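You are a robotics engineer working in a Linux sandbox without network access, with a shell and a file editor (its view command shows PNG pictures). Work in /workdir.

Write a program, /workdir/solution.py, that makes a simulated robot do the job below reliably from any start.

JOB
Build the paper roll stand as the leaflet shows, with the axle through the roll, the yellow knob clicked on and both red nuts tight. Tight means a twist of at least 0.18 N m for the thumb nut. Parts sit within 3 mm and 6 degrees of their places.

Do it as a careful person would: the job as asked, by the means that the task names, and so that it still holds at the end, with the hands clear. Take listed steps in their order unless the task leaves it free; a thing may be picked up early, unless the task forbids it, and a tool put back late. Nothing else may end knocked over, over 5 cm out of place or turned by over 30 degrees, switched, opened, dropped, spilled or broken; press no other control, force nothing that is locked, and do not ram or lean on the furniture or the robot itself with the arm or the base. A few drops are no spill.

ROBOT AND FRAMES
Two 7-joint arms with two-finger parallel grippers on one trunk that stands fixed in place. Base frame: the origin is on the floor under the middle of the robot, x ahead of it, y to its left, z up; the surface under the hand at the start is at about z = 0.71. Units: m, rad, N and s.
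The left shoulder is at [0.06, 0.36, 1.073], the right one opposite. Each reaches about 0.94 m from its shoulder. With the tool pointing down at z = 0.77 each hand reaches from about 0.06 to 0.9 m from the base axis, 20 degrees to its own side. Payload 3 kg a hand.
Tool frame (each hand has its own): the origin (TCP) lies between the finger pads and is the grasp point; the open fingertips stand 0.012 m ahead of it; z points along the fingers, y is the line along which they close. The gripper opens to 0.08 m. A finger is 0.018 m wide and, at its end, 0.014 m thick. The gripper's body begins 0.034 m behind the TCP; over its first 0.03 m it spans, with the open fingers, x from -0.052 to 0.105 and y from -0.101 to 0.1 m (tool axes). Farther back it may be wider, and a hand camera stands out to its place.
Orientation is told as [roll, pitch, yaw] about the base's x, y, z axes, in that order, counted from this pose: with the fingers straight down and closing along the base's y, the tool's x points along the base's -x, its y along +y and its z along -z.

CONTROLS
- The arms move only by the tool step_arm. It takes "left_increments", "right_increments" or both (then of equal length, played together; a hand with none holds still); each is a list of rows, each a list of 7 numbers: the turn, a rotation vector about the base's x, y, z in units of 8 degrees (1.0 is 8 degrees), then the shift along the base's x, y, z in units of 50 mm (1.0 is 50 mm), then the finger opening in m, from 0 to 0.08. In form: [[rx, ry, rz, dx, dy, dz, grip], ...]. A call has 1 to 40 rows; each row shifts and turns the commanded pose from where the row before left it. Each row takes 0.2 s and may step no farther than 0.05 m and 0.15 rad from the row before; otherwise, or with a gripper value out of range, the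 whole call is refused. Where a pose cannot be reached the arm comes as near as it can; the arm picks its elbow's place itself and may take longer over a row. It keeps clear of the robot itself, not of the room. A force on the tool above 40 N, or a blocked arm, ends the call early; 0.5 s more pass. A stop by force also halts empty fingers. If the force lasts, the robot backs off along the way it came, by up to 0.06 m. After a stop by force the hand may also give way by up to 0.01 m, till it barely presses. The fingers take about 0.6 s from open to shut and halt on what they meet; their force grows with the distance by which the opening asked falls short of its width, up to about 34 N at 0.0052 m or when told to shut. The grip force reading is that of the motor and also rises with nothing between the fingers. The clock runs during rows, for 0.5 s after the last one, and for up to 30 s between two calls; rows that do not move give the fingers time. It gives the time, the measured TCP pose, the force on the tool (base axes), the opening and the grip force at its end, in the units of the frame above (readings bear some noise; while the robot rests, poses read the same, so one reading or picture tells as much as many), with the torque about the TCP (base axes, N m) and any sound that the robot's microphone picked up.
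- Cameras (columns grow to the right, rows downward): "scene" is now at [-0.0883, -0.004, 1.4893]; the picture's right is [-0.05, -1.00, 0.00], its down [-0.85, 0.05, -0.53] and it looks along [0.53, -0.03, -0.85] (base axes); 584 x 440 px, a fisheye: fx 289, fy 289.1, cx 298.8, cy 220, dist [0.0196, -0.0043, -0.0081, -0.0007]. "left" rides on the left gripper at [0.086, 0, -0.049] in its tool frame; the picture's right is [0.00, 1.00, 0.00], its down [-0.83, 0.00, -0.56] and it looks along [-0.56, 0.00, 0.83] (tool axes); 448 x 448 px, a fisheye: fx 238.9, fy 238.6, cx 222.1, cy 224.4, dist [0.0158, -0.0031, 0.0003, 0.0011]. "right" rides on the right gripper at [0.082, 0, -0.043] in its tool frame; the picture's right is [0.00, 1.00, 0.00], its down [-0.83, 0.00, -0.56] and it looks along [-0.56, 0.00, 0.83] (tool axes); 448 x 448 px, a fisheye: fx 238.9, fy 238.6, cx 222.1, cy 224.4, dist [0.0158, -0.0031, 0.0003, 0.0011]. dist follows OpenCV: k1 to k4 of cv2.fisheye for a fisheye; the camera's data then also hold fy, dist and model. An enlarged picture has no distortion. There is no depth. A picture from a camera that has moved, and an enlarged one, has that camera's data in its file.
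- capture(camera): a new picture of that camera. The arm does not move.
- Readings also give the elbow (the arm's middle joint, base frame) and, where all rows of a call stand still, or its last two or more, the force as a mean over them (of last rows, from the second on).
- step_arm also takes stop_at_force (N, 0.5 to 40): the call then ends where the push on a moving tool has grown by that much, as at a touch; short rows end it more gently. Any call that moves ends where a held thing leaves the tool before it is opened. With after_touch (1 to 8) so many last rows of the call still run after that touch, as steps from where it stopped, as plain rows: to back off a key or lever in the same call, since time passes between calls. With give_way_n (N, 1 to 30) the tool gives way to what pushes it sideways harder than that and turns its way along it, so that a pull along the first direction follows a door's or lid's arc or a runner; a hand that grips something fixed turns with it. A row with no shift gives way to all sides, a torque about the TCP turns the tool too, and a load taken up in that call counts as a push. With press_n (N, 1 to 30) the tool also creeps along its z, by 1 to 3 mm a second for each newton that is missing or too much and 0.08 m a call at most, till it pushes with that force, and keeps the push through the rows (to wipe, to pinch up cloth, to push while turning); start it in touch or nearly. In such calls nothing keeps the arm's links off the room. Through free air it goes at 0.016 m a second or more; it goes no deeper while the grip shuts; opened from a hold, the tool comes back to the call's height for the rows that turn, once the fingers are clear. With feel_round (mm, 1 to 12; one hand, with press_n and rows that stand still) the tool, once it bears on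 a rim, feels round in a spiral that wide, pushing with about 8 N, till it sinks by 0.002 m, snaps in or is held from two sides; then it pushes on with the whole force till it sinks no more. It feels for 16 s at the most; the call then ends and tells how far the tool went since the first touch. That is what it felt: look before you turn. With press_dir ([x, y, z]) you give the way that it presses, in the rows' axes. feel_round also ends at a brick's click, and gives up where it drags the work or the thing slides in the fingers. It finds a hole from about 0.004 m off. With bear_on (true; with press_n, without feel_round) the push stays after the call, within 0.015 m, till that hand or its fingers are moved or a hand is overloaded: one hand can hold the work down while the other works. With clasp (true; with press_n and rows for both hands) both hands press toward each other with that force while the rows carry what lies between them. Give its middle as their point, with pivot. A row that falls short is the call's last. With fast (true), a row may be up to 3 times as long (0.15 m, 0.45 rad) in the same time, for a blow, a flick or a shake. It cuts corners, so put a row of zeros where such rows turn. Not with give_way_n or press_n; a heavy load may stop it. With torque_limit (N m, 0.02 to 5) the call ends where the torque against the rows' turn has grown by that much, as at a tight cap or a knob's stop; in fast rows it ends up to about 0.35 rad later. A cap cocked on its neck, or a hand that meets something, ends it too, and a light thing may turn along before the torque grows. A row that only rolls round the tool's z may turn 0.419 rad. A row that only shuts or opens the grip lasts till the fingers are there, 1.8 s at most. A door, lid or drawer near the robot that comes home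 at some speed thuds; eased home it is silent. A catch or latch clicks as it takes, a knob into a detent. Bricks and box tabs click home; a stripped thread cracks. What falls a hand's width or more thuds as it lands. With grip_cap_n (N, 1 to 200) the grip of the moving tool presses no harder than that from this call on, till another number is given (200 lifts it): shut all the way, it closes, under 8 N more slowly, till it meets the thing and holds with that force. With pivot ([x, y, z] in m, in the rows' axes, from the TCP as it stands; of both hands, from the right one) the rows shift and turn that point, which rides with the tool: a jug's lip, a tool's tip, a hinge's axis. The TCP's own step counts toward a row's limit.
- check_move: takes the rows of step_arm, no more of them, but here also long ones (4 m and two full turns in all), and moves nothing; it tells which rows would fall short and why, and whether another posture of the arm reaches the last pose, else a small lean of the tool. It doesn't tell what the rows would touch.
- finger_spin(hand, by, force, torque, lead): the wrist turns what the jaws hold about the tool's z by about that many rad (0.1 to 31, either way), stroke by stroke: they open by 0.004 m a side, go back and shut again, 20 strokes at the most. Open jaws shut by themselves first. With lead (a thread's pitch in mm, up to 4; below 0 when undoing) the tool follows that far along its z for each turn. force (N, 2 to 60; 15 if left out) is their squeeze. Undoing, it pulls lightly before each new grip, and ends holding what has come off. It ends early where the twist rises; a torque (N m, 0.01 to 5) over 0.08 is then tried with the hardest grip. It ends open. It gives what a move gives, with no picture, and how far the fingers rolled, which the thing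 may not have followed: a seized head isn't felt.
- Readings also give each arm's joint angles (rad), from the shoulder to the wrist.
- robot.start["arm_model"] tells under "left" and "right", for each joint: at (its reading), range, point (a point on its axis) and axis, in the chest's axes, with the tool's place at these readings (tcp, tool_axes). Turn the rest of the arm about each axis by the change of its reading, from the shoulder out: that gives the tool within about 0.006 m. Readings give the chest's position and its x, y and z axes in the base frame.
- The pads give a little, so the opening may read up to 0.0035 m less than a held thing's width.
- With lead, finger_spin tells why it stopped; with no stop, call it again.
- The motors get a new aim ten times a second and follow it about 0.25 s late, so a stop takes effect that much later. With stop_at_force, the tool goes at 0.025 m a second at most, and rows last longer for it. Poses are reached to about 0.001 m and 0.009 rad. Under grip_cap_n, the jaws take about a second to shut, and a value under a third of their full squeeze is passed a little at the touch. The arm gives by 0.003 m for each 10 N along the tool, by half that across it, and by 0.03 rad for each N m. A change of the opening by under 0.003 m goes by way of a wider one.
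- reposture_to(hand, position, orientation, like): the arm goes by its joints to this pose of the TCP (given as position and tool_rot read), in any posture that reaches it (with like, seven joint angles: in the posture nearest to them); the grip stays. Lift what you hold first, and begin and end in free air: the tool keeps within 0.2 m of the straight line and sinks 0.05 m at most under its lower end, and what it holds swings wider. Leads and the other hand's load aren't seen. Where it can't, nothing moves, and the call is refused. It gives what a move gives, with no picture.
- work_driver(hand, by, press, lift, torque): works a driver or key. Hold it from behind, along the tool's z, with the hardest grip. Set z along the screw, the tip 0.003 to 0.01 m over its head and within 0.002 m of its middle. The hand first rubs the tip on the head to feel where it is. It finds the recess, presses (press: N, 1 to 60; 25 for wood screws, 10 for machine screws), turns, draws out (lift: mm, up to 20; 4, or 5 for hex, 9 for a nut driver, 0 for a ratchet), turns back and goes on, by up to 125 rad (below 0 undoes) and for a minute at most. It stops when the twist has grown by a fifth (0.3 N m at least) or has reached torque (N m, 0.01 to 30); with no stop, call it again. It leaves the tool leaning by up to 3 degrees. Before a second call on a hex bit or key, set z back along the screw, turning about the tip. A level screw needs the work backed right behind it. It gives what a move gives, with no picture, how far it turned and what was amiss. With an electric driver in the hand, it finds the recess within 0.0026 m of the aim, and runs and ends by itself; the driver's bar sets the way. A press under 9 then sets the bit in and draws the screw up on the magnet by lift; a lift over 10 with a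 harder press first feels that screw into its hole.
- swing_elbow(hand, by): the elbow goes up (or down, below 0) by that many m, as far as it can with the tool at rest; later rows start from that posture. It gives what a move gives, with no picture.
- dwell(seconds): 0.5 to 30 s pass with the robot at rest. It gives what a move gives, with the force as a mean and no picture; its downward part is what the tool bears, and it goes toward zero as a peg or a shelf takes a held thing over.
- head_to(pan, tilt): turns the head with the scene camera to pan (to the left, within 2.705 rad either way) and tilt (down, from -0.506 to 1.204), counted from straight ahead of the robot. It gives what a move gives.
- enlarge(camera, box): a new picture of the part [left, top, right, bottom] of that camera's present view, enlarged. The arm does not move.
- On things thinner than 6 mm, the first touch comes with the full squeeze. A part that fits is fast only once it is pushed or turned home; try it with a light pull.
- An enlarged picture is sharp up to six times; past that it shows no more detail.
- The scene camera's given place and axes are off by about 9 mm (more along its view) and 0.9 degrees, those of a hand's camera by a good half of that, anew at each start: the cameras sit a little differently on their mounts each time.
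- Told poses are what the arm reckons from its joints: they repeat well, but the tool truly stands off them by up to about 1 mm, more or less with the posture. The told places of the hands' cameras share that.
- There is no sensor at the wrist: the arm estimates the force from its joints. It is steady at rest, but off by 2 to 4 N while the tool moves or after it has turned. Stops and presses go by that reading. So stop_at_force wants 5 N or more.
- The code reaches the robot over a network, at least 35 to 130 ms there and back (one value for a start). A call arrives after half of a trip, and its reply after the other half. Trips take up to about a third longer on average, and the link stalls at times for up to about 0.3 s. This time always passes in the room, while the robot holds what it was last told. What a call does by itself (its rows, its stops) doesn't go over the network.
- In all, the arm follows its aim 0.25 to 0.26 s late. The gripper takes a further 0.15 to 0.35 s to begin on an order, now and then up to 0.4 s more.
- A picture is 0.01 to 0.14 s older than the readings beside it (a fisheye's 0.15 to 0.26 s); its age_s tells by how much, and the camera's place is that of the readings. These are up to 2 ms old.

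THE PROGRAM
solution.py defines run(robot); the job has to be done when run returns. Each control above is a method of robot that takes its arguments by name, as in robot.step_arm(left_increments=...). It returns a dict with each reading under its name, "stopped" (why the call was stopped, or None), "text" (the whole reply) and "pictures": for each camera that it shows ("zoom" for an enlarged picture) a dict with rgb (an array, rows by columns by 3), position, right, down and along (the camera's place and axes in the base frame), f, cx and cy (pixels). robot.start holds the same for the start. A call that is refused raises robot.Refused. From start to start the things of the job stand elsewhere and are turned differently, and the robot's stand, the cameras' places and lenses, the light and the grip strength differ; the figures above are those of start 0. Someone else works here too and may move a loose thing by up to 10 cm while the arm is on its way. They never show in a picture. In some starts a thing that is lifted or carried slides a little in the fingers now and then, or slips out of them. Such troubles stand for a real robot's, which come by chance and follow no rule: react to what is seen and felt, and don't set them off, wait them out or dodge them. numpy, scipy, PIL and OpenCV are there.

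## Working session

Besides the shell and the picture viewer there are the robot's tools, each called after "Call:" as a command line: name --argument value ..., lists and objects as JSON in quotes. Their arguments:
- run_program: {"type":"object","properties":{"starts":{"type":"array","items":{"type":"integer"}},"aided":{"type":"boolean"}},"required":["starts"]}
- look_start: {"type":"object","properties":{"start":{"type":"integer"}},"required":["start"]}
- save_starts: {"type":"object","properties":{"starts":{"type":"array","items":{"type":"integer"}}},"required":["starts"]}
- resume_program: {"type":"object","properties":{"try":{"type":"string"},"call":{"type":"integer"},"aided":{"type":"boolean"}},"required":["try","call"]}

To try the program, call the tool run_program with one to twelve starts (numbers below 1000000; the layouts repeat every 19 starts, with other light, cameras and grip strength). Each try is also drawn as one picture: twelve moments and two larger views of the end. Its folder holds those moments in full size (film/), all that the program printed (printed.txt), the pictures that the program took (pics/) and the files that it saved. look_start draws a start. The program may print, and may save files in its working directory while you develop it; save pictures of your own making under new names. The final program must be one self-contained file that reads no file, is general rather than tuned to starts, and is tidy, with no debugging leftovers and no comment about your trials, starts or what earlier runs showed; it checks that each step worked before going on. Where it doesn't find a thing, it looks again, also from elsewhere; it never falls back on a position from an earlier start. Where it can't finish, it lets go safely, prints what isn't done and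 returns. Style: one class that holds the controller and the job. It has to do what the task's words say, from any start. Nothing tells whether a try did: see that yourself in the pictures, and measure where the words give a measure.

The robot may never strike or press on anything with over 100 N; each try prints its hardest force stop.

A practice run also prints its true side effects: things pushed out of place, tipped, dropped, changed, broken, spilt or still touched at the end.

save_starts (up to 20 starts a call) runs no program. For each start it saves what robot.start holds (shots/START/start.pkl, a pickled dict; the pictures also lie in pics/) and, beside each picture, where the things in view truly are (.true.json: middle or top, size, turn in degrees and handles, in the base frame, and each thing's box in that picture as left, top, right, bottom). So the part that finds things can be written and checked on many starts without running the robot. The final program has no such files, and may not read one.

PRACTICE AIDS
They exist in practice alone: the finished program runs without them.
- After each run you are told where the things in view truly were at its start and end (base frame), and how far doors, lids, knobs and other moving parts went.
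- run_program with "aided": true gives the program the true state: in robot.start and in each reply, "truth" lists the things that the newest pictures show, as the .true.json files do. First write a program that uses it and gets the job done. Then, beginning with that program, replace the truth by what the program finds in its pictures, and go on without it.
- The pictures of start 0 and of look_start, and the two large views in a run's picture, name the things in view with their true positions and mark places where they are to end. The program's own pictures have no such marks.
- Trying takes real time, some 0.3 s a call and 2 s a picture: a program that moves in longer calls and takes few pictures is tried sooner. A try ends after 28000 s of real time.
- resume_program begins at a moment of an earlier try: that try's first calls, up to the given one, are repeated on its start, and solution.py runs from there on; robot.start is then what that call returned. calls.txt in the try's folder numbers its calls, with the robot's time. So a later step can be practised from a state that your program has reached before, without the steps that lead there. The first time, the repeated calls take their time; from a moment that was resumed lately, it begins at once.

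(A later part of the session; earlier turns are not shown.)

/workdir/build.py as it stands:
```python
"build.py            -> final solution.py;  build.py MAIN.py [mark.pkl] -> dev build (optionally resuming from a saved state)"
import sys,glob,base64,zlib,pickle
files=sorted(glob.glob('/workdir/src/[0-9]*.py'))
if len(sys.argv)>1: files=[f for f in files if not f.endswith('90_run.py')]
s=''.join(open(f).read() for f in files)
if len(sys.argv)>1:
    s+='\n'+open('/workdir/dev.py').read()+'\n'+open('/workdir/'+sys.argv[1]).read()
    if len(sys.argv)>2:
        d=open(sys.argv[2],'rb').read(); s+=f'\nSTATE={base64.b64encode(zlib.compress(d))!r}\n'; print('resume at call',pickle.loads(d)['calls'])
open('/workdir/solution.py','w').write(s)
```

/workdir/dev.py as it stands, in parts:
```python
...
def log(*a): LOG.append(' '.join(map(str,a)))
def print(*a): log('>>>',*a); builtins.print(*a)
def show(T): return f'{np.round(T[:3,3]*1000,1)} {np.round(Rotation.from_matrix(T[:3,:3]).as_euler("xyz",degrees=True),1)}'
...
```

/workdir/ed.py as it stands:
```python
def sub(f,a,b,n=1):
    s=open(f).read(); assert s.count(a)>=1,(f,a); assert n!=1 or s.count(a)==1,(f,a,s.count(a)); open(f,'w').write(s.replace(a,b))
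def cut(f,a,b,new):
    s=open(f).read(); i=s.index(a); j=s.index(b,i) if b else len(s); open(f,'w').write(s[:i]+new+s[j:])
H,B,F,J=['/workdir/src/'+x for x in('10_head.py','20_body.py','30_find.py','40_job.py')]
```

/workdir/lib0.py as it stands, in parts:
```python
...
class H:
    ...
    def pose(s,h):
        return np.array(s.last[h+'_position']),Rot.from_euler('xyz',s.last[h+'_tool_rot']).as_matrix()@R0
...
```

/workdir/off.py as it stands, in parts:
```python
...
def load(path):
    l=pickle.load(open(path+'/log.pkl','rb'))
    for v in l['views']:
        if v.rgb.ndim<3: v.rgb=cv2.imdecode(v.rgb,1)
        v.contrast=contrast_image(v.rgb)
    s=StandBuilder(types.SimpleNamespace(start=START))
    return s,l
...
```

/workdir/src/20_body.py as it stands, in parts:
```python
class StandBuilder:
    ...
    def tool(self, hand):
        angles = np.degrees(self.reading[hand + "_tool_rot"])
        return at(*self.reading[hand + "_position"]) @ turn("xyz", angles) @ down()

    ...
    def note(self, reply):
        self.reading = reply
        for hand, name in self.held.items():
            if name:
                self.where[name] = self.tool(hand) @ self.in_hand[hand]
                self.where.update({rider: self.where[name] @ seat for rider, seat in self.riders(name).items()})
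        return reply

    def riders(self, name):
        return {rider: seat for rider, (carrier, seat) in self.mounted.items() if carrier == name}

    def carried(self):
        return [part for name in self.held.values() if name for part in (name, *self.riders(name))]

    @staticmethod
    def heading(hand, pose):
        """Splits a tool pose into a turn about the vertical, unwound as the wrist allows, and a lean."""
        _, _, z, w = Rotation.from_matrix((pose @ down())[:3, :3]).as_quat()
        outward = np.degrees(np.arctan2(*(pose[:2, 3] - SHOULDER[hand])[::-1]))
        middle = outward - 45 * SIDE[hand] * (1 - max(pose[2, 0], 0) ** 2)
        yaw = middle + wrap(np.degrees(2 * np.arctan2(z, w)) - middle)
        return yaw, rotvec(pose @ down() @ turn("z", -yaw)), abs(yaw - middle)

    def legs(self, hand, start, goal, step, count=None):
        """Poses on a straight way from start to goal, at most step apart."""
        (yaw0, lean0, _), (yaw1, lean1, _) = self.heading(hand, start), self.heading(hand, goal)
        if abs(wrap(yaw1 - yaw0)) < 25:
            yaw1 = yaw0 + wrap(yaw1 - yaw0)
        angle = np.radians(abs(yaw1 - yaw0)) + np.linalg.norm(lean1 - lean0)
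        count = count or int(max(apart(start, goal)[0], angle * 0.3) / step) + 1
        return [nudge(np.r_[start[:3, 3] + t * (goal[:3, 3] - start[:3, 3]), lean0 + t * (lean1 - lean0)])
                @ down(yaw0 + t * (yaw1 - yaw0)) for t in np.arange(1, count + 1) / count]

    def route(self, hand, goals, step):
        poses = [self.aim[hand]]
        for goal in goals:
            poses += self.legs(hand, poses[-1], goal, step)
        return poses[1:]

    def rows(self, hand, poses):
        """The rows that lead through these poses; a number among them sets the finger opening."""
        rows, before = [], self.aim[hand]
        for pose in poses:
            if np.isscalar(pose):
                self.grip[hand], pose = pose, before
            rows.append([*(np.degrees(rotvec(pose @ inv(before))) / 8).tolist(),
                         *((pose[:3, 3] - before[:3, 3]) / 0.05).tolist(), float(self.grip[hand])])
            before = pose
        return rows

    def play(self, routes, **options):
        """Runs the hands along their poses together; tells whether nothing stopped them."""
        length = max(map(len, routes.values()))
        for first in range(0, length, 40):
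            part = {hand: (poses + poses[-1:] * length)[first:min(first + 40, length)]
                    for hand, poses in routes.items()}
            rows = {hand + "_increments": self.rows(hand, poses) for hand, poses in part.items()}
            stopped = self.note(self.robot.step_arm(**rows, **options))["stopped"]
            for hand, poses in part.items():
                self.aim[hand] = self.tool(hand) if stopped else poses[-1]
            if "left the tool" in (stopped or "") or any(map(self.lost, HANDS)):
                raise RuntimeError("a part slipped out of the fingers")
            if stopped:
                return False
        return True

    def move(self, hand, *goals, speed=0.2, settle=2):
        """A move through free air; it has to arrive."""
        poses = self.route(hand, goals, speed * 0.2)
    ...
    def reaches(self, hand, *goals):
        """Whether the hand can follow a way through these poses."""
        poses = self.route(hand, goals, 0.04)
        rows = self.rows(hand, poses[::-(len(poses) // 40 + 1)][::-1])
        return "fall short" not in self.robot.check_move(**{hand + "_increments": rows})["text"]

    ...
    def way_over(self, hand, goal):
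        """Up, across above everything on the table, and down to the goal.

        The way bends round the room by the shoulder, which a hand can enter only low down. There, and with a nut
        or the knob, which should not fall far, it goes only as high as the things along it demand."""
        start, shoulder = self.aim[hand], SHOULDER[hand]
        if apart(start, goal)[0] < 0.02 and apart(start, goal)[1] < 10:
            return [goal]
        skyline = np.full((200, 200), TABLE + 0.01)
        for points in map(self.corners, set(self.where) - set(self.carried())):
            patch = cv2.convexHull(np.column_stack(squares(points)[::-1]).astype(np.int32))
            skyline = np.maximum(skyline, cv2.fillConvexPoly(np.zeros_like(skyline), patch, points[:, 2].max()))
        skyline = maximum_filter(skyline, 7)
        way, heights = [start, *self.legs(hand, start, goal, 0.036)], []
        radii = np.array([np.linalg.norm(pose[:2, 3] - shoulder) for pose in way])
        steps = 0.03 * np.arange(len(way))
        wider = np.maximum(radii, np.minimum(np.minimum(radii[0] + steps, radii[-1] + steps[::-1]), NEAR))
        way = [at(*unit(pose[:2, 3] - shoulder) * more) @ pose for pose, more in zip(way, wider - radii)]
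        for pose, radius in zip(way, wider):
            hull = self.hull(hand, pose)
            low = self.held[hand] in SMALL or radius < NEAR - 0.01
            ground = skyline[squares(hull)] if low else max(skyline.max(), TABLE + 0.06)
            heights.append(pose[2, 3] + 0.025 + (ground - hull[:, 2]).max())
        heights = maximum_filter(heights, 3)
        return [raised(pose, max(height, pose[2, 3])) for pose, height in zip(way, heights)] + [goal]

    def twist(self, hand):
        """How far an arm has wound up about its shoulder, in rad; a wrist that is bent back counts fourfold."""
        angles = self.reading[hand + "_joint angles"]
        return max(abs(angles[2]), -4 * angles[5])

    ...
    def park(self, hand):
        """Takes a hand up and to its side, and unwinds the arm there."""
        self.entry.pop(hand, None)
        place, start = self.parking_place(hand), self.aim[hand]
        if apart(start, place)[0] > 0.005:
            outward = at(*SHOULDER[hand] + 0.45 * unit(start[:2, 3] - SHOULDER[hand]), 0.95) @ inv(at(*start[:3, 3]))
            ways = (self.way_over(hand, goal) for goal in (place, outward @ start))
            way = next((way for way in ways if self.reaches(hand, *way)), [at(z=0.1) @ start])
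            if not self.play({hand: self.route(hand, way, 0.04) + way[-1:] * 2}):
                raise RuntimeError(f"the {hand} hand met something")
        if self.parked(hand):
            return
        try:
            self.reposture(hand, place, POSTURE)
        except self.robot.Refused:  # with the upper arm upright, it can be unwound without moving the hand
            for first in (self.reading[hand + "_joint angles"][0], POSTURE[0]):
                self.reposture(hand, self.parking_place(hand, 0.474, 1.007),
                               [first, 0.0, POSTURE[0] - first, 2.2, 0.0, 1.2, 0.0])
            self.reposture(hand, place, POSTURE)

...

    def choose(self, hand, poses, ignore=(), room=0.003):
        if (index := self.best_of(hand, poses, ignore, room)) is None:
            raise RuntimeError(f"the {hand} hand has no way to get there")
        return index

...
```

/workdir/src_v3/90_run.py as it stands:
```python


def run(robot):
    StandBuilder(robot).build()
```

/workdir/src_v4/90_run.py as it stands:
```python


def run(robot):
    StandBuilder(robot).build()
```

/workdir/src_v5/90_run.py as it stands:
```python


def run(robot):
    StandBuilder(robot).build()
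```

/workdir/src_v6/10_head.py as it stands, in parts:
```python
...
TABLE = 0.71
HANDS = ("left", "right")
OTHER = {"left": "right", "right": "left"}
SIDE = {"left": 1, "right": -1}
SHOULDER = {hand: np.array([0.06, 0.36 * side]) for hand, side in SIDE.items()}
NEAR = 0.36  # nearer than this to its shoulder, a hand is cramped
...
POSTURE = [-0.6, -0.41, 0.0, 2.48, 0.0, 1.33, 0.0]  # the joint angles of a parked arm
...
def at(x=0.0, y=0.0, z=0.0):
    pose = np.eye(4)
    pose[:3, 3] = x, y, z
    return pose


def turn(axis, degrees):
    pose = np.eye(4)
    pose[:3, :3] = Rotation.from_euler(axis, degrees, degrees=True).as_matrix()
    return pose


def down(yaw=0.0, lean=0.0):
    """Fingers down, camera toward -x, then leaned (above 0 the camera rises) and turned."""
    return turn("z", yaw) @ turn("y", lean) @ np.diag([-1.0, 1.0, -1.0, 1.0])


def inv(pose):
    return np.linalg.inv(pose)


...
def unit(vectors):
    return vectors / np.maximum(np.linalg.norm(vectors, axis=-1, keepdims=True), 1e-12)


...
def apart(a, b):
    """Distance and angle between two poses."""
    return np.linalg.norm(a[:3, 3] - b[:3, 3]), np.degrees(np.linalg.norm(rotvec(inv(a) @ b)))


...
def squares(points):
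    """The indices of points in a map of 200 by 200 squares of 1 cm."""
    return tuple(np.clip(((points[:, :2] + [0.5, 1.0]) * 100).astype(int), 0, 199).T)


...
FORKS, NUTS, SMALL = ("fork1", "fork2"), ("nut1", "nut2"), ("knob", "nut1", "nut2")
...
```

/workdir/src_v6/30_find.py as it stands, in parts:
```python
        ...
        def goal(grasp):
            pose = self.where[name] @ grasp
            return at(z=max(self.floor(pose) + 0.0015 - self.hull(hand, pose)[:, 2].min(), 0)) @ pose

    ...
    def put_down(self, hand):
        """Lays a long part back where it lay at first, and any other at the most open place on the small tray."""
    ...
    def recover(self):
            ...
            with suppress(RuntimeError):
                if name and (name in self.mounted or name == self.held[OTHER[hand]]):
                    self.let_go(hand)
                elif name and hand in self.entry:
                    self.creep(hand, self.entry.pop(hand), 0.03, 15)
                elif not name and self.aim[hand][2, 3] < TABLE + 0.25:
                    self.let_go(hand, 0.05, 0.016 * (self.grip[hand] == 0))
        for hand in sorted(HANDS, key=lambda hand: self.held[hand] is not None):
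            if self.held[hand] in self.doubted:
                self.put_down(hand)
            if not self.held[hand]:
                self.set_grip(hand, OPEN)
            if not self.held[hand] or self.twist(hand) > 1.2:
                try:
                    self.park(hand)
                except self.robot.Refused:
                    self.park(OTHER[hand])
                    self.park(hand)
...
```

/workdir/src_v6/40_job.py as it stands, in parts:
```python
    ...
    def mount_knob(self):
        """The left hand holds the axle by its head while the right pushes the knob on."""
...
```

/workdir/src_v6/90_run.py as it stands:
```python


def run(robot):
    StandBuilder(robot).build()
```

```bash
cd /workdir && python3 - <<'E'
from ed import *
cut(B,'        for pose, radius in zip(way, wider):\n            hull','    def twist(','''        for pose, radius in zip(way, wider):
            hull = self.hull(hand, pose)
            ground = skyline[squares(hull)] if small or radius < NEAR - 0.01 else max(skyline.max(), TABLE + 0.06)
            heights.append(pose[2, 3] + (0.015 if small else 0.025) + (ground - hull[:, 2]).max())
        least = np.minimum([pose[2, 3] for pose in way], start[2, 3] if small else np.inf)
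        return [*map(raised, way, np.maximum(maximum_filter(heights, 3), least)), goal]

''')
sub(B,'start, shoulder = self.aim[hand], SHOULDER[hand]','start, shoulder, small = self.aim[hand], SHOULDER[hand], self.held[hand] in SMALL')
cut(B,'    @staticmethod\n    def parking_place','    def choose(','''    @staticmethod
    def parking_place(hand, bearing=POSTURE[0], reach=NEAR, height=1.06):
        return at(*SHOULDER[hand], height) @ turn("z", -SIDE[hand] * np.degrees(bearing)) @ at(reach) @ down(0, 15)

    def parked(self, hand):
        return apart(self.tool(hand), self.parking_place(hand))[0] < 0.005 and self.twist(hand) < 0.6

    def go(self, hand, goal):
        """Takes a hand to a pose; an arm that cannot follow, or winds up, starts afresh from its parking place."""
        self.entry.pop(hand, None)
        small = self.held[hand] in SMALL
        if not self.parked(hand) and self.reaches(hand, *(way := self.way_over(hand, goal))):
            self.move(hand, *way, speed=0.1 if small else 0.2)
            if small or self.twist(hand) < 1.7 or np.linalg.norm(goal[:2, 3] - SHOULDER[hand]) < NEAR:
                return
        self.park(hand)
        if not self.reaches(hand, *(way := self.way_over(hand, goal))):
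            raise RuntimeError(f"the {hand} hand has no way to get there")
        self.move(hand, *way)

    def park(self, hand):
        """Takes a hand up and to its side and unwinds the arm; one that is wound far up unwinds further in."""
        def ways():
            start = self.aim[hand]
            outward = at(*SHOULDER[hand] + 0.45 * unit(start[:2, 3] - SHOULDER[hand]), 0.95) @ inv(at(*start[:3, 3]))
            for post in (place, outward @ start, *(self.parking_place(hand, bearing, 0.45) for bearing in (0.1, 0.6))):
                if self.reaches(hand, *(way := self.way_over(hand, post))):
                    yield way
            yield [at(z=0.1) @ self.aim[hand]]

        self.entry.pop(hand, None)
        if self.parked(hand):
            return
        place = self.parking_place(hand)
        angles = Rotation.from_matrix((place @ down())[:3, :3]).as_euler("xyz").tolist()
        for way in ways():
            if not self.play({hand: self.route(hand, way, 0.04) + way[-1:] * 2}):
                raise RuntimeError(f"the {hand} hand met something")
            with suppress(self.robot.Refused):
                if not self.parked(hand):
                    self.note(self.robot.reposture_to(hand=hand, position=place[:3, 3].tolist(), orientation=angles,
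                                                      like=POSTURE))
                    self.aim[hand] = self.tool(hand)
                return
        raise RuntimeError(f"the {hand} arm does not unwind")

''')
sub(F,'''            if self.held[hand] in self.doubted:
                self.put_down(hand)''','''            if self.held[hand] in self.doubted or self.held[hand] in SMALL and self.twist(hand) > 1.2:
                self.put_down(hand)''')
sub(F,'''                except self.robot.Refused:
                    self.park(OTHER[hand])''','''                except RuntimeError:
                    self.park(OTHER[hand])''')
E
cat t.py; cat > t_rep.py <<'E'
def main(s):
    h='right'
    def J(t): log(t,np.array(s.reading[h+'_joint angles']),show(s.tool(h)))
    J('start')
    s.park(h); J('parked')
    s.mount_knob(); J('knob')
E
python3 build.py t_rep.py runs/049_start41/mark_T4.pkl; sed -n 398,402p runs/049_start41/calls.txt
```

```text
def main(s):
    s.build()
resume at call 402
398 657.3 s step_arm
399 659.8 s reposture_to
400 663.7 s reposture_to
401 666.8 s dwell
402 668.1 s step_arm
```

Call:
resume_program --try "049_start41" --call 400

```text
start 41: the program ran to its end; ended at 717 s after 37 calls; force stops 0; side effects: none; picture: runs/052_start41/film.png
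truly, at the start (base frame, m): roll stand board middle [0.41, 0.107, 0.731], turned 75.0 degrees; forked side piece middle [0.465, -0.163, 0.72], turned -110.0 degrees; forked side piece middle [0.482, -0.251, 0.72], turned -110.0 degrees; wooden axle middle [0.36, 0.489, 0.729], turned 178.0 degrees; drawing paper roll middle [0.428, 0.487, 0.742], turned 178.0 degrees; pen ledge middle [0.579, 0.229, 0.725], turned 85.0 degrees; paper clamp bar middle [0.31, 0.492, 0.726], turned -92.0 degrees; thumb nut middle [0.361, -0.295, 0.722], turned -97.0 degrees; thumb nut middle [0.276, -0.119, 0.718], turned 146.0 degrees; axle knob middle [0.254, -0.191, 0.72], turned 25.0 degrees; pine green marker cap middle [0.737, -0.19, 0.826], turned -74.0 degrees; salmon marker cap middle [0.749, -0.18, 0.829], turned -101.0 degrees; yellow marker cap middle [0.762, -0.172, 0.825], turned -96.0 degrees; emerald green marker cap middle [0.683, -0.047, 0.716], turned -77.0 degrees; rose pink marker cap middle [0.697, -0.039, 0.716], turned -79.0 degrees; turquoise marker cap middle [0.777, -0.173, 0.825], turned -79.0 degrees
truly, at the end (base frame, m): roll stand board middle [0.429, 0.081, 0.731], turned -90.0 degrees; forked side piece middle [0.466, 0.196, 0.769], turned 90.0 degrees; forked side piece middle [0.465, -0.034, 0.769], turned -90.0 degrees; wooden axle middle [0.466, 0.083, 0.775], turned 180.0 degrees; drawing paper roll middle [0.466, 0.082, 0.771], turned -2.0 degrees; pen ledge middle [0.579, 0.229, 0.725], turned 85.0 degrees; paper clamp bar middle [0.31, 0.492, 0.726], turned -92.0 degrees; thumb nut middle [0.361, -0.295, 0.722], turned -97.0 degrees; thumb nut middle [0.276, -0.119, 0.718], turned 146.0 degrees; axle knob middle [0.465, -0.055,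 0.775], turned 180.0 degrees; large black parts tray middle [0.434, 0.487, 0.719], turned -92.0 degrees; roll stand leaflet middle [0.736, 0.495, 0.843], turned -89.0 degrees; striped drawing middle [0.798, 0.127, 0.711], its own corners [[0.91, -0.016, 0.71], [0.895, 0.279, 0.719], [0.687, 0.267, 0.726], [0.712, -0.019, 0.73]], 100% lying open; emerald green marker cap middle [0.683, -0.047, 0.716], turned -77.0 degrees; rose pink marker cap middle [0.697, -0.039, 0.716], turned -79.0 degrees; peach marker cap middle [0.714, -0.058, 0.716], turned -77.0 degrees
```

```bash
cd /workdir && cut -c1-260 runs/052_start41/log.txt; sed -n '400,$p' runs/052_start41/calls.txt | head -14
```

```text
start [-2.58 -0.01  1.98  2.2   0.01  1.2  -0.  ] [ 451.2 -627.3 1007.3] [179.8 -15.  145.5]
 #405 t=669 reposture_to {'hand': 'right'} r [ 357.2 -563.3 1059.5] F[ 0.3 -3.5 -6.9] T[0.36 0.56 0.23] o26.7[-0.6  -0.4   0.    2.48  0.    1.33  0.  ] 
parked [-0.6  -0.4   0.    2.48  0.    1.33  0.  ] [ 357.2 -563.3 1059.5] [-179.9  -15.1  145.5]
 meas 1-3 #414 knob 0.78/0.42/0.82 [0.1 1.5 0.1] [0.3 0.2 0. ] | board 0.85/0.85 [0.5 1.2 0.2] [0.1 0.2 0. ]
 meas 4-6 #416 knob 0.75/0.48/0.76 [-0.8  0.2  0.3] [0.2 0.2 0. ] | axle 0.77/0.78 [-1.3  1.2  0.8] [-0.  -0.1  0.2]
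 meas 7-9 #419 knob 0.77/0.54/0.78 [-0.3 -0.   0. ] [ 0.   0.1 -0. ] | axle 0.77/0.76 [0.1 0.  0. ] [-0. -0. -0.]
  lined [ 0.03 -0.08  0.51]
 meas 10-10 #425 axle 0.84 [-1.6 -1.3 -1.1] [-0.   0.1 -0. ]
 meas 11-11 #427 axle 0.88 [ 0.1 -0.2  0.2] [ 0. -0. -0.]
 #429 t=698 step_arm {'stop_at_force': 9} l [466.2 223.6 776.4] F[-0.1 -0.8 -0.1] T[ 0.04 -0.11 -0.06] o39.1 
 #431 t=701 step_arm {'stop_at_force': 9} l [466.4 220.9 777.1] F[0.1 2.2 1.7] T[-0.18  0.03 -0.02] o27.0 
 #432 t=705 step_arm {'stop_at_force': 15} r [465.5 -60.1 775.3] F[ 0.7 -6.  -0.4] T[ 0.2  -0.19 -0.04] o26.7 heard: snap
 #435 t=708 step_arm {'stop_at_force': 9} l [466.1 221.3 776.6] F[ 0.1 -0.8  2.1] T[0.13 0.01 0.07] o27.0 
knob [-0.61 -0.4   0.01  2.47  0.    1.33 -0.  ] [ 356.9 -563.3 1060.1] [179.8 -15.3 145.6]
max rss 117 MB, cpu 3 s
400 663.7 s reposture_to
401 663.8 s check_move
402 666.3 s step_arm
403 668.7 s reposture_to
404 668.8 s check_move
405 674.0 s step_arm
406 675.1 s step_arm
407 676.7 s step_arm
408 677.0 s check_move
409 677.2 s check_move
410 683.2 s step_arm
411 683.2 s capture
412 683.3 s enlarge
413 683.6 s enlarge
```

```bash
cd /workdir && cat > t_rep.py <<'E'
def main(s):
    h='right'
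    def J(t): log(t,np.array(s.reading[h+'_joint angles']),show(s.tool(h)))
    J('start')
    play=s.play
    def p(*a,**k): r=play(*a,**k); J(' moved'); return r
    s.play=p
    s.park(h); J('parked')
E
python3 build.py t_rep.py runs/049_start41/mark_T5.pkl
```

```text
resume at call 416
```

Call:
resume_program --try "049_start41" --call 410

```text
start 41: the program ran to its end; ended at 682 s after 2 calls; force stops 0; side effects: roll knob is still touched; picture: runs/053_start41/film.png
truly, at the start (base frame, m): roll stand board middle [0.41, 0.107, 0.731], turned 75.0 degrees; forked side piece middle [0.465, -0.163, 0.72], turned -110.0 degrees; forked side piece middle [0.482, -0.251, 0.72], turned -110.0 degrees; wooden axle middle [0.36, 0.489, 0.729], turned 178.0 degrees; drawing paper roll middle [0.428, 0.487, 0.742], turned 178.0 degrees; pen ledge middle [0.579, 0.229, 0.725], turned 85.0 degrees; paper clamp bar middle [0.31, 0.492, 0.726], turned -92.0 degrees; thumb nut middle [0.361, -0.295, 0.722], turned -97.0 degrees; thumb nut middle [0.276, -0.119, 0.718], turned 146.0 degrees; axle knob middle [0.254, -0.191, 0.72], turned 25.0 degrees; pine green marker cap middle [0.737, -0.19, 0.826], turned -74.0 degrees; salmon marker cap middle [0.749, -0.18, 0.829], turned -101.0 degrees; yellow marker cap middle [0.762, -0.172, 0.825], turned -96.0 degrees; emerald green marker cap middle [0.683, -0.047, 0.716], turned -77.0 degrees; rose pink marker cap middle [0.697, -0.039, 0.716], turned -79.0 degrees; turquoise marker cap middle [0.777, -0.173, 0.825], turned -79.0 degrees
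truly, at the end (base frame, m): roll stand board middle [0.429, 0.081, 0.731], turned -90.0 degrees; forked side piece middle [0.466, 0.196, 0.769], turned 89.0 degrees; forked side piece middle [0.465, -0.034, 0.769], turned -91.0 degrees; wooden axle middle [0.466, 0.086, 0.775], turned 180.0 degrees; drawing paper roll middle [0.466, 0.084, 0.771], turned 157.0 degrees; pen ledge middle [0.579, 0.229, 0.725], turned 85.0 degrees; paper clamp bar middle [0.31, 0.492, 0.726], turned -92.0 degrees; thumb nut middle [0.361, -0.295, 0.722], turned -97.0 degrees; thumb nut middle [0.276, -0.119, 0.718], turned 146.0 degrees; axle knob middle [0.355, -0.562, 1.054], turned -142.0 degrees; large black parts tray middle [0.434, 0.487, 0.719], turned -92.0 degrees
```

```bash
cd /workdir && cut -c1-260 runs/053_start41/log.txt
```

```text
start [-2.45 -0.    1.85  2.2   0.    1.2  -0.  ] [ 451.3 -627.2 1007.2] [180.  -14.9 145.7]
 moved [-0.58 -0.4  -0.02  2.48 -0.01  1.33  0.  ] [ 357.2 -564.  1059.5] [179.8 -15.  145.8]
parked [-0.58 -0.4  -0.02  2.48 -0.01  1.33  0.  ] [ 357.2 -564.  1059.5] [179.8 -15.  145.8]
max rss 83 MB, cpu 0 s
```

```bash
cd /workdir && cat > t_rep.py <<'E'
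def main(s):
    h='right'
    def J(t): log(t,np.array(s.reading[h+'_joint angles']),show(s.tool(h)))
    s.note(s.robot.start); s.aim={x:s.tool(x) for x in HANDS}
    J('start')
    play=s.play
    def p(*a,**k): r=play(*a,**k); J(' moved'); return r
    s.play=p
    s.park(h); J('parked')
E
python3 build.py t_rep.py runs/049_start41/mark_T4.pkl
```

```text
resume at call 402
```

Call:
resume_program --try "049_start41" --call 398

```text
start 41: the program ran to its end; ended at 665 s after 6 calls; force stops 0; side effects: roll knob is still touched; picture: runs/054_start41/film.png
truly, at the start (base frame, m): roll stand board middle [0.41, 0.107, 0.731], turned 75.0 degrees; forked side piece middle [0.465, -0.163, 0.72], turned -110.0 degrees; forked side piece middle [0.482, -0.251, 0.72], turned -110.0 degrees; wooden axle middle [0.36, 0.489, 0.729], turned 178.0 degrees; drawing paper roll middle [0.428, 0.487, 0.742], turned 178.0 degrees; pen ledge middle [0.579, 0.229, 0.725], turned 85.0 degrees; paper clamp bar middle [0.31, 0.492, 0.726], turned -92.0 degrees; thumb nut middle [0.361, -0.295, 0.722], turned -97.0 degrees; thumb nut middle [0.276, -0.119, 0.718], turned 146.0 degrees; axle knob middle [0.254, -0.191, 0.72], turned 25.0 degrees; pine green marker cap middle [0.737, -0.19, 0.826], turned -74.0 degrees; salmon marker cap middle [0.749, -0.18, 0.829], turned -101.0 degrees; yellow marker cap middle [0.762, -0.172, 0.825], turned -96.0 degrees; emerald green marker cap middle [0.683, -0.047, 0.716], turned -77.0 degrees; rose pink marker cap middle [0.697, -0.039, 0.716], turned -79.0 degrees; turquoise marker cap middle [0.777, -0.173, 0.825], turned -79.0 degrees
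truly, at the end (base frame, m): roll stand board middle [0.429, 0.081, 0.731], turned -90.0 degrees; forked side piece middle [0.466, 0.196, 0.769], turned 89.0 degrees; forked side piece middle [0.465, -0.034, 0.769], turned -91.0 degrees; wooden axle middle [0.466, 0.086, 0.775], turned 180.0 degrees; drawing paper roll middle [0.466, 0.084, 0.771], turned 157.0 degrees; pen ledge middle [0.579, 0.229, 0.725], turned 85.0 degrees; paper clamp bar middle [0.31, 0.492, 0.726], turned -92.0 degrees; thumb nut middle [0.361, -0.295, 0.722], turned -97.0 degrees; thumb nut middle [0.276, -0.119, 0.718], turned 146.0 degrees; axle knob middle [0.354, -0.561, 1.054], turned -142.0 degrees; large black parts tray middle [0.434, 0.487, 0.719], turned -92.0 degrees
```

```bash
cd /workdir && cut -c1-260 runs/054_start41/log.txt
```

```text
start [-2.57  0.81  2.14  2.44 -0.55  1.51  0.55] [ 356.9 -562.7 1059.7] [-179.9  -14.8  145.3]
 moved [-2.57  0.81  2.14  2.44 -0.55  1.52  0.54] [ 357.  -564.  1060.5] [179.7 -15.1 145.9]
 moved [-2.1   0.6   1.56  2.3  -0.6   1.21  0.47] [ 431.3 -614.6  950.3] [-179.9  -14.8  145.3]
 #408 t=665 reposture_to {'hand': 'right'} r [ 356.9 -563.  1059.4] F[ 0.9 -4.8 -8.1] T[0.74 0.57 0.24] o26.7[-0.6  -0.4   0.    2.48 -0.    1.33  0.01] 
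parked [-0.6  -0.4   0.    2.48 -0.    1.33  0.01] [ 356.9 -563.  1059.4] [-179.8  -15.2  145.4]
max rss 83 MB, cpu 1 s
```

```bash
cd /workdir && cat t_pry.py; for r in runs/03[89]_* runs/04[0-8]_*; do echo "--- $r: $(grep -v '^ #\|^ meas\|^ fit\|^ spot\|^==' $r/log.txt | awk '{print $1,$2}' | tr '\n' ';' | cut -c1-260)"; done; python3 - <<'E'
import json,glob
for f in glob.glob('/workdir/shots/18/pics/*scene.true.json'):
    for t in json.load(open(f)):
        if 'knob' in t['name'] or 'small' in t['name'] or 'nut' in t['name'] or 'fork' in t['name'] or 'board' in t['name']: print(t)
E
```

```text
def main(s):
    h='right'
    def st(tag):
        r=s.reading; p=s.robot.capture(camera=h)
        log(tag,round(s.tool(h)[2,3]*1000,1),'F',np.array(r[h+'_contact_force']),'T',np.array(r[h+'_wrist_torque']),'o',s.opening(h),'L',round(s.tool('left')[2,3]*1000,1),np.array(r['left_contact_force']),r.get('heard'),*[(round(t['centre'][1]*1000),round(t['centre'][2]*1000),t['tilt'],t['yaw']) for t in p.get('truth',[]) if 'knob' in t['name'] or 'small' in t['name']])
    tray=s.where['small tray']; k=s.where['knob']=raised(level(s.where['knob']),0.7145)
    grasps=[inv(k)@at(*k[:3,3])@at(z=0.0195)@down(y,l) for l in (15,) for y in (-4,10)]
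    s.where['small tray']=at(z=-0.006)@tray
    assert s.take(h,'knob',grasps,LYING); s.where['small tray']=tray; st('taken'); log(show(s.tool(h)),s.reading['right_joint angles'],s.reading['right_elbow'])
    s.mark('taken')
    K=s.where['knob'][:3,3]
    s.set_grip('left',0.0)
    poses=[at(x,y,0.726+0.016)@down(yaw,lean) for x,y in ((.46,-.285),(.48,-.285),(.5,-.283)) for yaw,lean in ((-94,-22),(-115,-22),(-75,-22))]
    log([round(s.clearance('left',p,['small tray','fork1','fork2'])*1000) for p in poses])
    for p in poses:
        if s.clearance('left',p,['small tray','fork1','fork2'])>0 and s.reaches('left',at(.03,.1,.15)@p,at(.0,.01,.05)@p,at(0,-.02,-.012)@p): break
    else: raise RuntimeError('no pose')
    log('press at',show(p),K)
    s.move('left',at(.03,.1,.15)@p,at(.0,.01,.05)@p,at(z=.004)@p); s.creep('left',at(z=-.008)@p,0.005,8); st('touch')
    s.mark('touch')
    s.press('left',25,2,bear_on=True); st('pressed')
    base=at(z=0.003)@s.aim[h]
    s.play({h:s.route(h,[base],0.002)+[base]}); st('pulled')
    for i in range(12):
        if s.reading['right_contact_force'][2]>-8: base=at(z=0.001)@base
        way=[at(*K)@turn('x',ang)@at(*-K)@base for ang in (7,13,13,7,0,-7,-13,-13,-7,0)]
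        ok=s.play({h:way}); st(f'cycle {i}')
        if not ok: break
--- runs/038_start18: >>> Traceback;File "solution.py",;try: main(s);~~~~^^^ ;File "solution.py",;assert s.take(h,'knob',grasps,LYING);;~~~~~~^^^^^^^^^^^^^^^^^^^^^^^ ;AssertionError ; ;
--- runs/039_start18: taken 731.1;[ 320.7;[-30, -30,;press at;touch 731.2;pressed 731.0;pull 0;pull 1;pull 2;pull 3;pull 4;pull 5;pull 6;pull 7;pull 8;pull 9;twist 8;twist 8;twist 8;twist -8;twist -8;twist -8;twist -8;twist -8;twist -8;twist 8;twist 8;twist 8;
--- runs/040_start18: pressed 730.9;pressed 730.9;pressed 730.9;pressed 730.9;pressed 730.9;pull 0;pull 1;pull 2;pull 3;pull 4;pull 5;pull 6;pull 7;dwelt 738.4;shift 0.004;shift -0.004;shift 0.008;shift -0.008;shift 0;tilt y;tilt y;tilt y;tilt y;tilt y;tilt y;tilt y;tilt y;tilt x;t
--- runs/041_start18: pressed 730.9;pulled 733.6;cycle 0;
--- runs/042_start18: taken 737.3;[ 320.2;tilt 4;tilt 8;tilt 12;tilt 16;tilt 12;tilt 8;tilt 4;tilt 0;tilt -4;tilt -8;tilt -12;tilt -8;tilt -4;tilt 0;
--- runs/043_start18: right hand;chest position:;chest axes:;head pan,;swung 737.4;[-6, -10,;>>> Traceback;File "solution.py",;try: main(s);~~~~^^^ ;File "solution.py",;else: raise;^^^^^^^^^^^^^^^^^^^^^^^^^^^^^ ;RuntimeError: no; ;
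--- runs/045_start18: tilt 0;tilt 6;tilt 12;tilt 16;tilt 20;tilt 24;tilt 28;tilt 24;tilt 18;>>> Traceback;File "solution.py",;try: main(s);~~~~^^^ ;File "solution.py",;ok=s.play({h:[g]*3}); st(f'tilt;File "solution.py",;raise RuntimeError("a;RuntimeError: a; ;
--- runs/046_start18: taken 735.3;[ 319.9;[-11, 19,;press at;touch 735.3;pressed 735.3;pulled 735.9;cycle 0;>>> Traceback;File "solution.py",;try: main(s);~~~~^^^ ;File "solution.py",;ok=s.play({h:way}); st(f'cycle;File "solution.py",;raise RuntimeError("a;RuntimeError: a; ;
--- runs/047_start18: pressed 735.2;rock 1;open 738.8;rock -1;open 739.3;rock 1;open 738.5;rock -1;open 738.8;rock 1;open 738.7;rock -1;open 738.9;rock 1;open 738.7;rock -1;open 738.6;rock 1;open 738.7;rock -1;open 738.1;rock 1;open 738.3;rock -1;open 737.9;
  File "<stdin>", line 4, in <module>
TypeError: string indices must be integers, not 'str'
```

```bash
cd /workdir && cut -c1-240 runs/047_start18/log.txt | head -40; echo; cut -c1-240 runs/048_start18/log.txt | head -30; echo; cut -c1-260 runs/046_start18/log.txt | grep -v check: | head -30
```

```text
 #67 t=122 step_arm {'press_n': 28, 'bear_on': True, 'press_dir': [0, -0.1, -1]} l [ 460.9 -287.1  739.8] F[-7.4  9.4 27.1] T[0.28 0.09 0.1 ] o0.0 
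pressed 735.2 F [ 2.6 -1.6 -0.2] T [-0.24  0.03  0.09] o 0.0273 L [-7.4  9.4 27.1] (-381, 726, 0, 176.0) (-345, 715, 0, -94.0)
rock 1 738.2 F [ 3.3  4.9 -0.2] T [-0.58 -0.03  0.  ] o 0.0281 L [-5.7  5.6 26.9] (-381, 726, 0, 175.0) (-346, 715, 0, -95.0)
  open 738.8 F [0.5 1.  0.4] T [-0.28  0.04 -0.15] o 0.0361 L [-4.7  2.9 26.2] (-381, 726, 0, 175.0) (-347, 715, 0, -95.0)
rock -1 738.8 F [-0.4 -4.8  0.6] T [0.24 0.09 0.1 ] o 0.0281 L [-4.5  5.3 28.6] (-380, 726, 0, 175.0) (-346, 715, 0, -95.0)
  open 739.3 F [1.8 2.  0.8] T [-0.22  0.07  0.16] o 0.0363 L [-3.4  5.  28.2] (-380, 726, 0, 175.0) (-347, 715, 0, -95.0)
rock 1 738.0 F [ 2.5  2.5 -1.2] T [-0.37  0.08 -0.01] o 0.0283 L [-4.6  3.2 27.6] (-381, 726, 0, 175.0) (-347, 715, 0, -95.0)
  open 738.5 F [1.4 2.  0.4] T [-0.38  0.13  0.01] o 0.0363 L [-4.   1.1 26.8] (-381, 726, 0, 175.0) (-348, 715, 0, -95.0)
rock -1 738.2 F [ 1.1 -3.7 -0.1] T [ 0.37  0.12 -0.11] o 0.0283 L [-4.9  2.7 28.6] (-380, 726, 0, 174.0) (-347, 715, 0, -96.0)
  open 738.8 F [ 1.9  2.3 -0.6] T [-0.23  0.19  0.23] o 0.0361 L [-2.7  4.4 29. ] (-380, 726, 1, 174.0) (-347, 715, 0, -96.0)
rock 1 737.9 F [ 2.6  6.4 -0.4] T [-0.6   0.06  0.19] o 0.0284 L [-3.2 -0.3 27.6] (-381, 726, 0, 174.0) (-348, 715, 0, -96.0)
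  open 738.7 F [ 2.6  0.2 -1.1] T [0.01 0.23 0.04] o 0.0363 L [-1.9  1.  28.2] (-381, 726, 0, 174.0) (-348, 715, 0, -96.0)
rock -1 738.2 F [ 2.8 -3.8 -0.5] T [ 0.34  0.11 -0.1 ] o 0.0283 L [-1.9  2.8 28.7] (-379, 726, 0, 174.0) (-347, 715, 0, -96.0)
  open 738.9 F [0.5 0.3 0.5] T [ 0.01 -0.01  0.02] o 0.0363 L [-0.2  1.8 26.6] (-379, 726, 0, 174.0) (-347, 715, 0, -96.0)
rock 1 737.8 F [4.3 7.8 0.6] T [-0.27 -0.04  0.21] o 0.0284 L [-1.8 -0.7 27.9] (-381, 726, 0, 174.0) (-348, 715, 0, -96.0)
  open 738.7 F [ 1.5  1.  -1.1] T [0.14 0.26 0.06] o 0.0363 L [-1.6 -0.5 28. ] (-381, 726, 1, 174.0) (-348, 715, 0, -96.0)
rock -1 738.0 F [ 2.9 -2.3  1.2] T [ 0.11  0.03 -0.19] o 0.0284 L [-3.  -1.5 27.2] (-379, 726, 0, 174.0) (-348, 715, 0, -96.0)
  open 738.6 F [1.9 1.5 0.2] T [-0.09  0.24  0.05] o 0.0364 L [-2.2  0.8 27. ] (-379, 726, 0, 173.0) (-348, 715, 0, -97.0)
rock 1 737.6 F [4.5 7.1 0.8] T [-0.25  0.23  0.11] o 0.0284 L [-4.1 -1.6 29. ] (-381, 726, 1, 174.0) (-349, 715, 0, -96.0)
  open 738.7 F [3.1 1.6 0.1] T [-0.3   0.2   0.13] o 0.0363 L [-2.5 -2.2 28.4] (-381, 727, 1, 174.0) (-349, 715, 0, -96.0)
rock -1 738.1 F [ 1.8 -4.9  1.8] T [ 0.31  0.16 -0.2 ] o 0.0286 L [-1.1 -0.7 27.5] (-379, 727, 0, 173.0) (-348, 715, 0, -97.0)
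  open 738.1 F [ 2.  -0.3 -0.6] T [0.02 0.3  0.17] o 0.0363 L [-2.1 -0.2 27.7] (-379, 727, 0, 173.0) (-348, 715, 0, -97.0)
rock 1 737.4 F [ 3.9  7.  -1.3] T [-0.35  0.24  0.19] o 0.0286 L [-1.7 -3.1 26.3] (-380, 727, 1, 174.0) (-349, 715, 0, -96.0)
  open 738.3 F [ 1.3  1.6 -1.1] T [-0.19  0.1  -0.08] o 0.0363 L [-3.   0.  29.5] (-380, 727, 1, 174.0) (-349, 715, 0, -96.0)
rock -1 737.9 F [ 3.3 -2.7  0.5] T [ 0.48  0.16 -0.27] o 0.0286 L [-3.7  1.2 29.3] (-379, 727, 0, 173.0) (-348, 715, 0, -97.0)
  open 737.9 F [1.3 1.4 0.2] T [-0.1   0.13  0.13] o 0.0364 L [-3.   0.  26.7] (-379, 727, 0, 173.0) (-348, 715, 0, -97.0)

 #67 t=122 step_arm {'press_n': 28, 'bear_on': True, 'press_dir': [0, -0.1, -1]} l [ 461.  -287.   739.6] F[-7.4  9.4 27.1] T[0.28 0.09 0.1 ] o0.0 
pressed 735.2 F [ 2.6 -1.6 -0.2] T [-0.24  0.03  0.09] o 0.0273 L [-7.4  9.4 27.1] (-381, 726, 0, 176.0) (-345, 715, 0, -94.0)
rock 1 742.3 F [  4.5  -1.5 -11.1] T [-0.15  0.11  0.12] o 0.0277 L [-9.1  8.3 27.6] (-381, 727, 0, 175.0) (-346, 717, 1, -95.0)
rock -1 743.8 F [ 4.4 -3.4 -6.3] T [ 0.35  0.03 -0.02] o 0.0281 L [-6.2  6.2 26.7] (-380, 732, 3, 175.0) (-347, 720, 2, -95.0)
 #74 t=132 step_arm {} r [ 318.9 -378.3  741.9] F[1.6 0.2 1.1] T[-0.13  0.06 -0.01] o36.0 stops so far: 1, the hardest at 40 N stopped in row 1 (left hand): the force on the tool passed its limit at 40 N (the readings are from after the sto
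>>> Traceback (most recent call last):
  File "solution.py", line 1712, in g
    r=f(**a); s.felt.append({x:y for x,y in r.items() if x.endswith(('opening','torque'))})
           ~~~~~~~~~~~~^^
Refused: row 1 steps farther than a row can; nothing moved


 meas 1-1 #54 knob 0.81 [0.3 0.5 1.6] [0.1 0.3 0. ]
 meas 2-2 #56 knob 0.84 [-0.2 -0.1  0.2] [-0. -0.  0.]
 #58 t=103 step_arm {'stop_at_force': 9} r [ 320.  -380.3  735.3] F[1.4 1.5 0.8] T[-0.12  0.15  0.1 ] o38.6 
taken 735.3 F [1.4 1.6 0.7] T [-0.14  0.13  0.12] o 0.0273 L 1061.0 [ 0.5  1.1 -1.6] None (-380, 725, 0, 176.0) (-344, 715, 0, -94.0)
[ 319.9 -380.2  735.3] [180.  -15.4 176.2] [0.073, 0.321, -0.084, 2.896, 0.211, 0.199, -0.157] [0.238, -0.354, 1.3471]
== taken call 60 t=105
[-11, 19, -20, 4, 28, -5, 21, 28, 3]
press at [ 460. -285.  742.] [180.  22.  65.] [ 0.32 -0.38  0.72]
 #65 t=118 step_arm {'stop_at_force': 8} l [ 459.7 -285.4  740. ] F[-0.7 -1.3  0.6] T[ 0.07 -0.08  0.19] o0.0 stopped in row 13 (left hand): the force on the tool changed by as much as was asked; the commanded pose now lies on the row's line, as far along as t
touch 735.3 F [ 0.8  1.5 -0.5] T [-0.33  0.16  0.09] o 0.0273 L 740.0 [-0.7 -1.3  0.6] None (-380, 726, 0, 176.0) (-344, 715, 0, -94.0)
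== touch call 66 t=118
 #67 t=122 step_arm {'press_n': 25, 'bear_on': True} l [ 461.1 -288.5  740. ] F[-4.9 12.5 22.2] T[0.26 0.05 0.04] o0.0 
pressed 735.3 F [ 1.9 -2.4 -0.2] T [-0.24  0.06  0.08] o 0.0273 L 740.0 [-4.9 12.5 22.2] None (-381, 726, 0, 176.0) (-345, 715, 0, -94.0)
pulled 735.9 F [ 4.1 -3.6 -7.4] T [-0.17  0.18 -0.1 ] o 0.0273 L 740.1 [-5.  11.8 23.3] None (-381, 726, 0, 175.0) (-346, 716, 0, -95.0)
cycle 0 741.1 F [-0.8 -0.4  6.5] T [-0.12 -0.15 -0.01] o 0.0269 L 739.8 [-3.2  8.5 24.7] None (-380, 725, 0, 175.0) (-346, 715, 0, -95.0)
 #73 t=128 step_arm {} r [ 322.5 -376.3  749.9] F[ 1.8 -0.2  6.4] T[ 0.   -0.02 -0.09] o0.0 stopped in row 10 (right hand): the held thing left the tool; the commanded pose is now the measured one
>>> Traceback (most recent call last):
  File "solution.py", line 1791, in run
    try: main(s)
         ~~~~^^^
  File "solution.py", line 1821, in main
    ok=s.play({h:way}); st(f'cycle {i}')
  File "solution.py", line 456, in play
    raise RuntimeError("a part slipped out of the fingers")
RuntimeError: a part slipped out of the fingers
```

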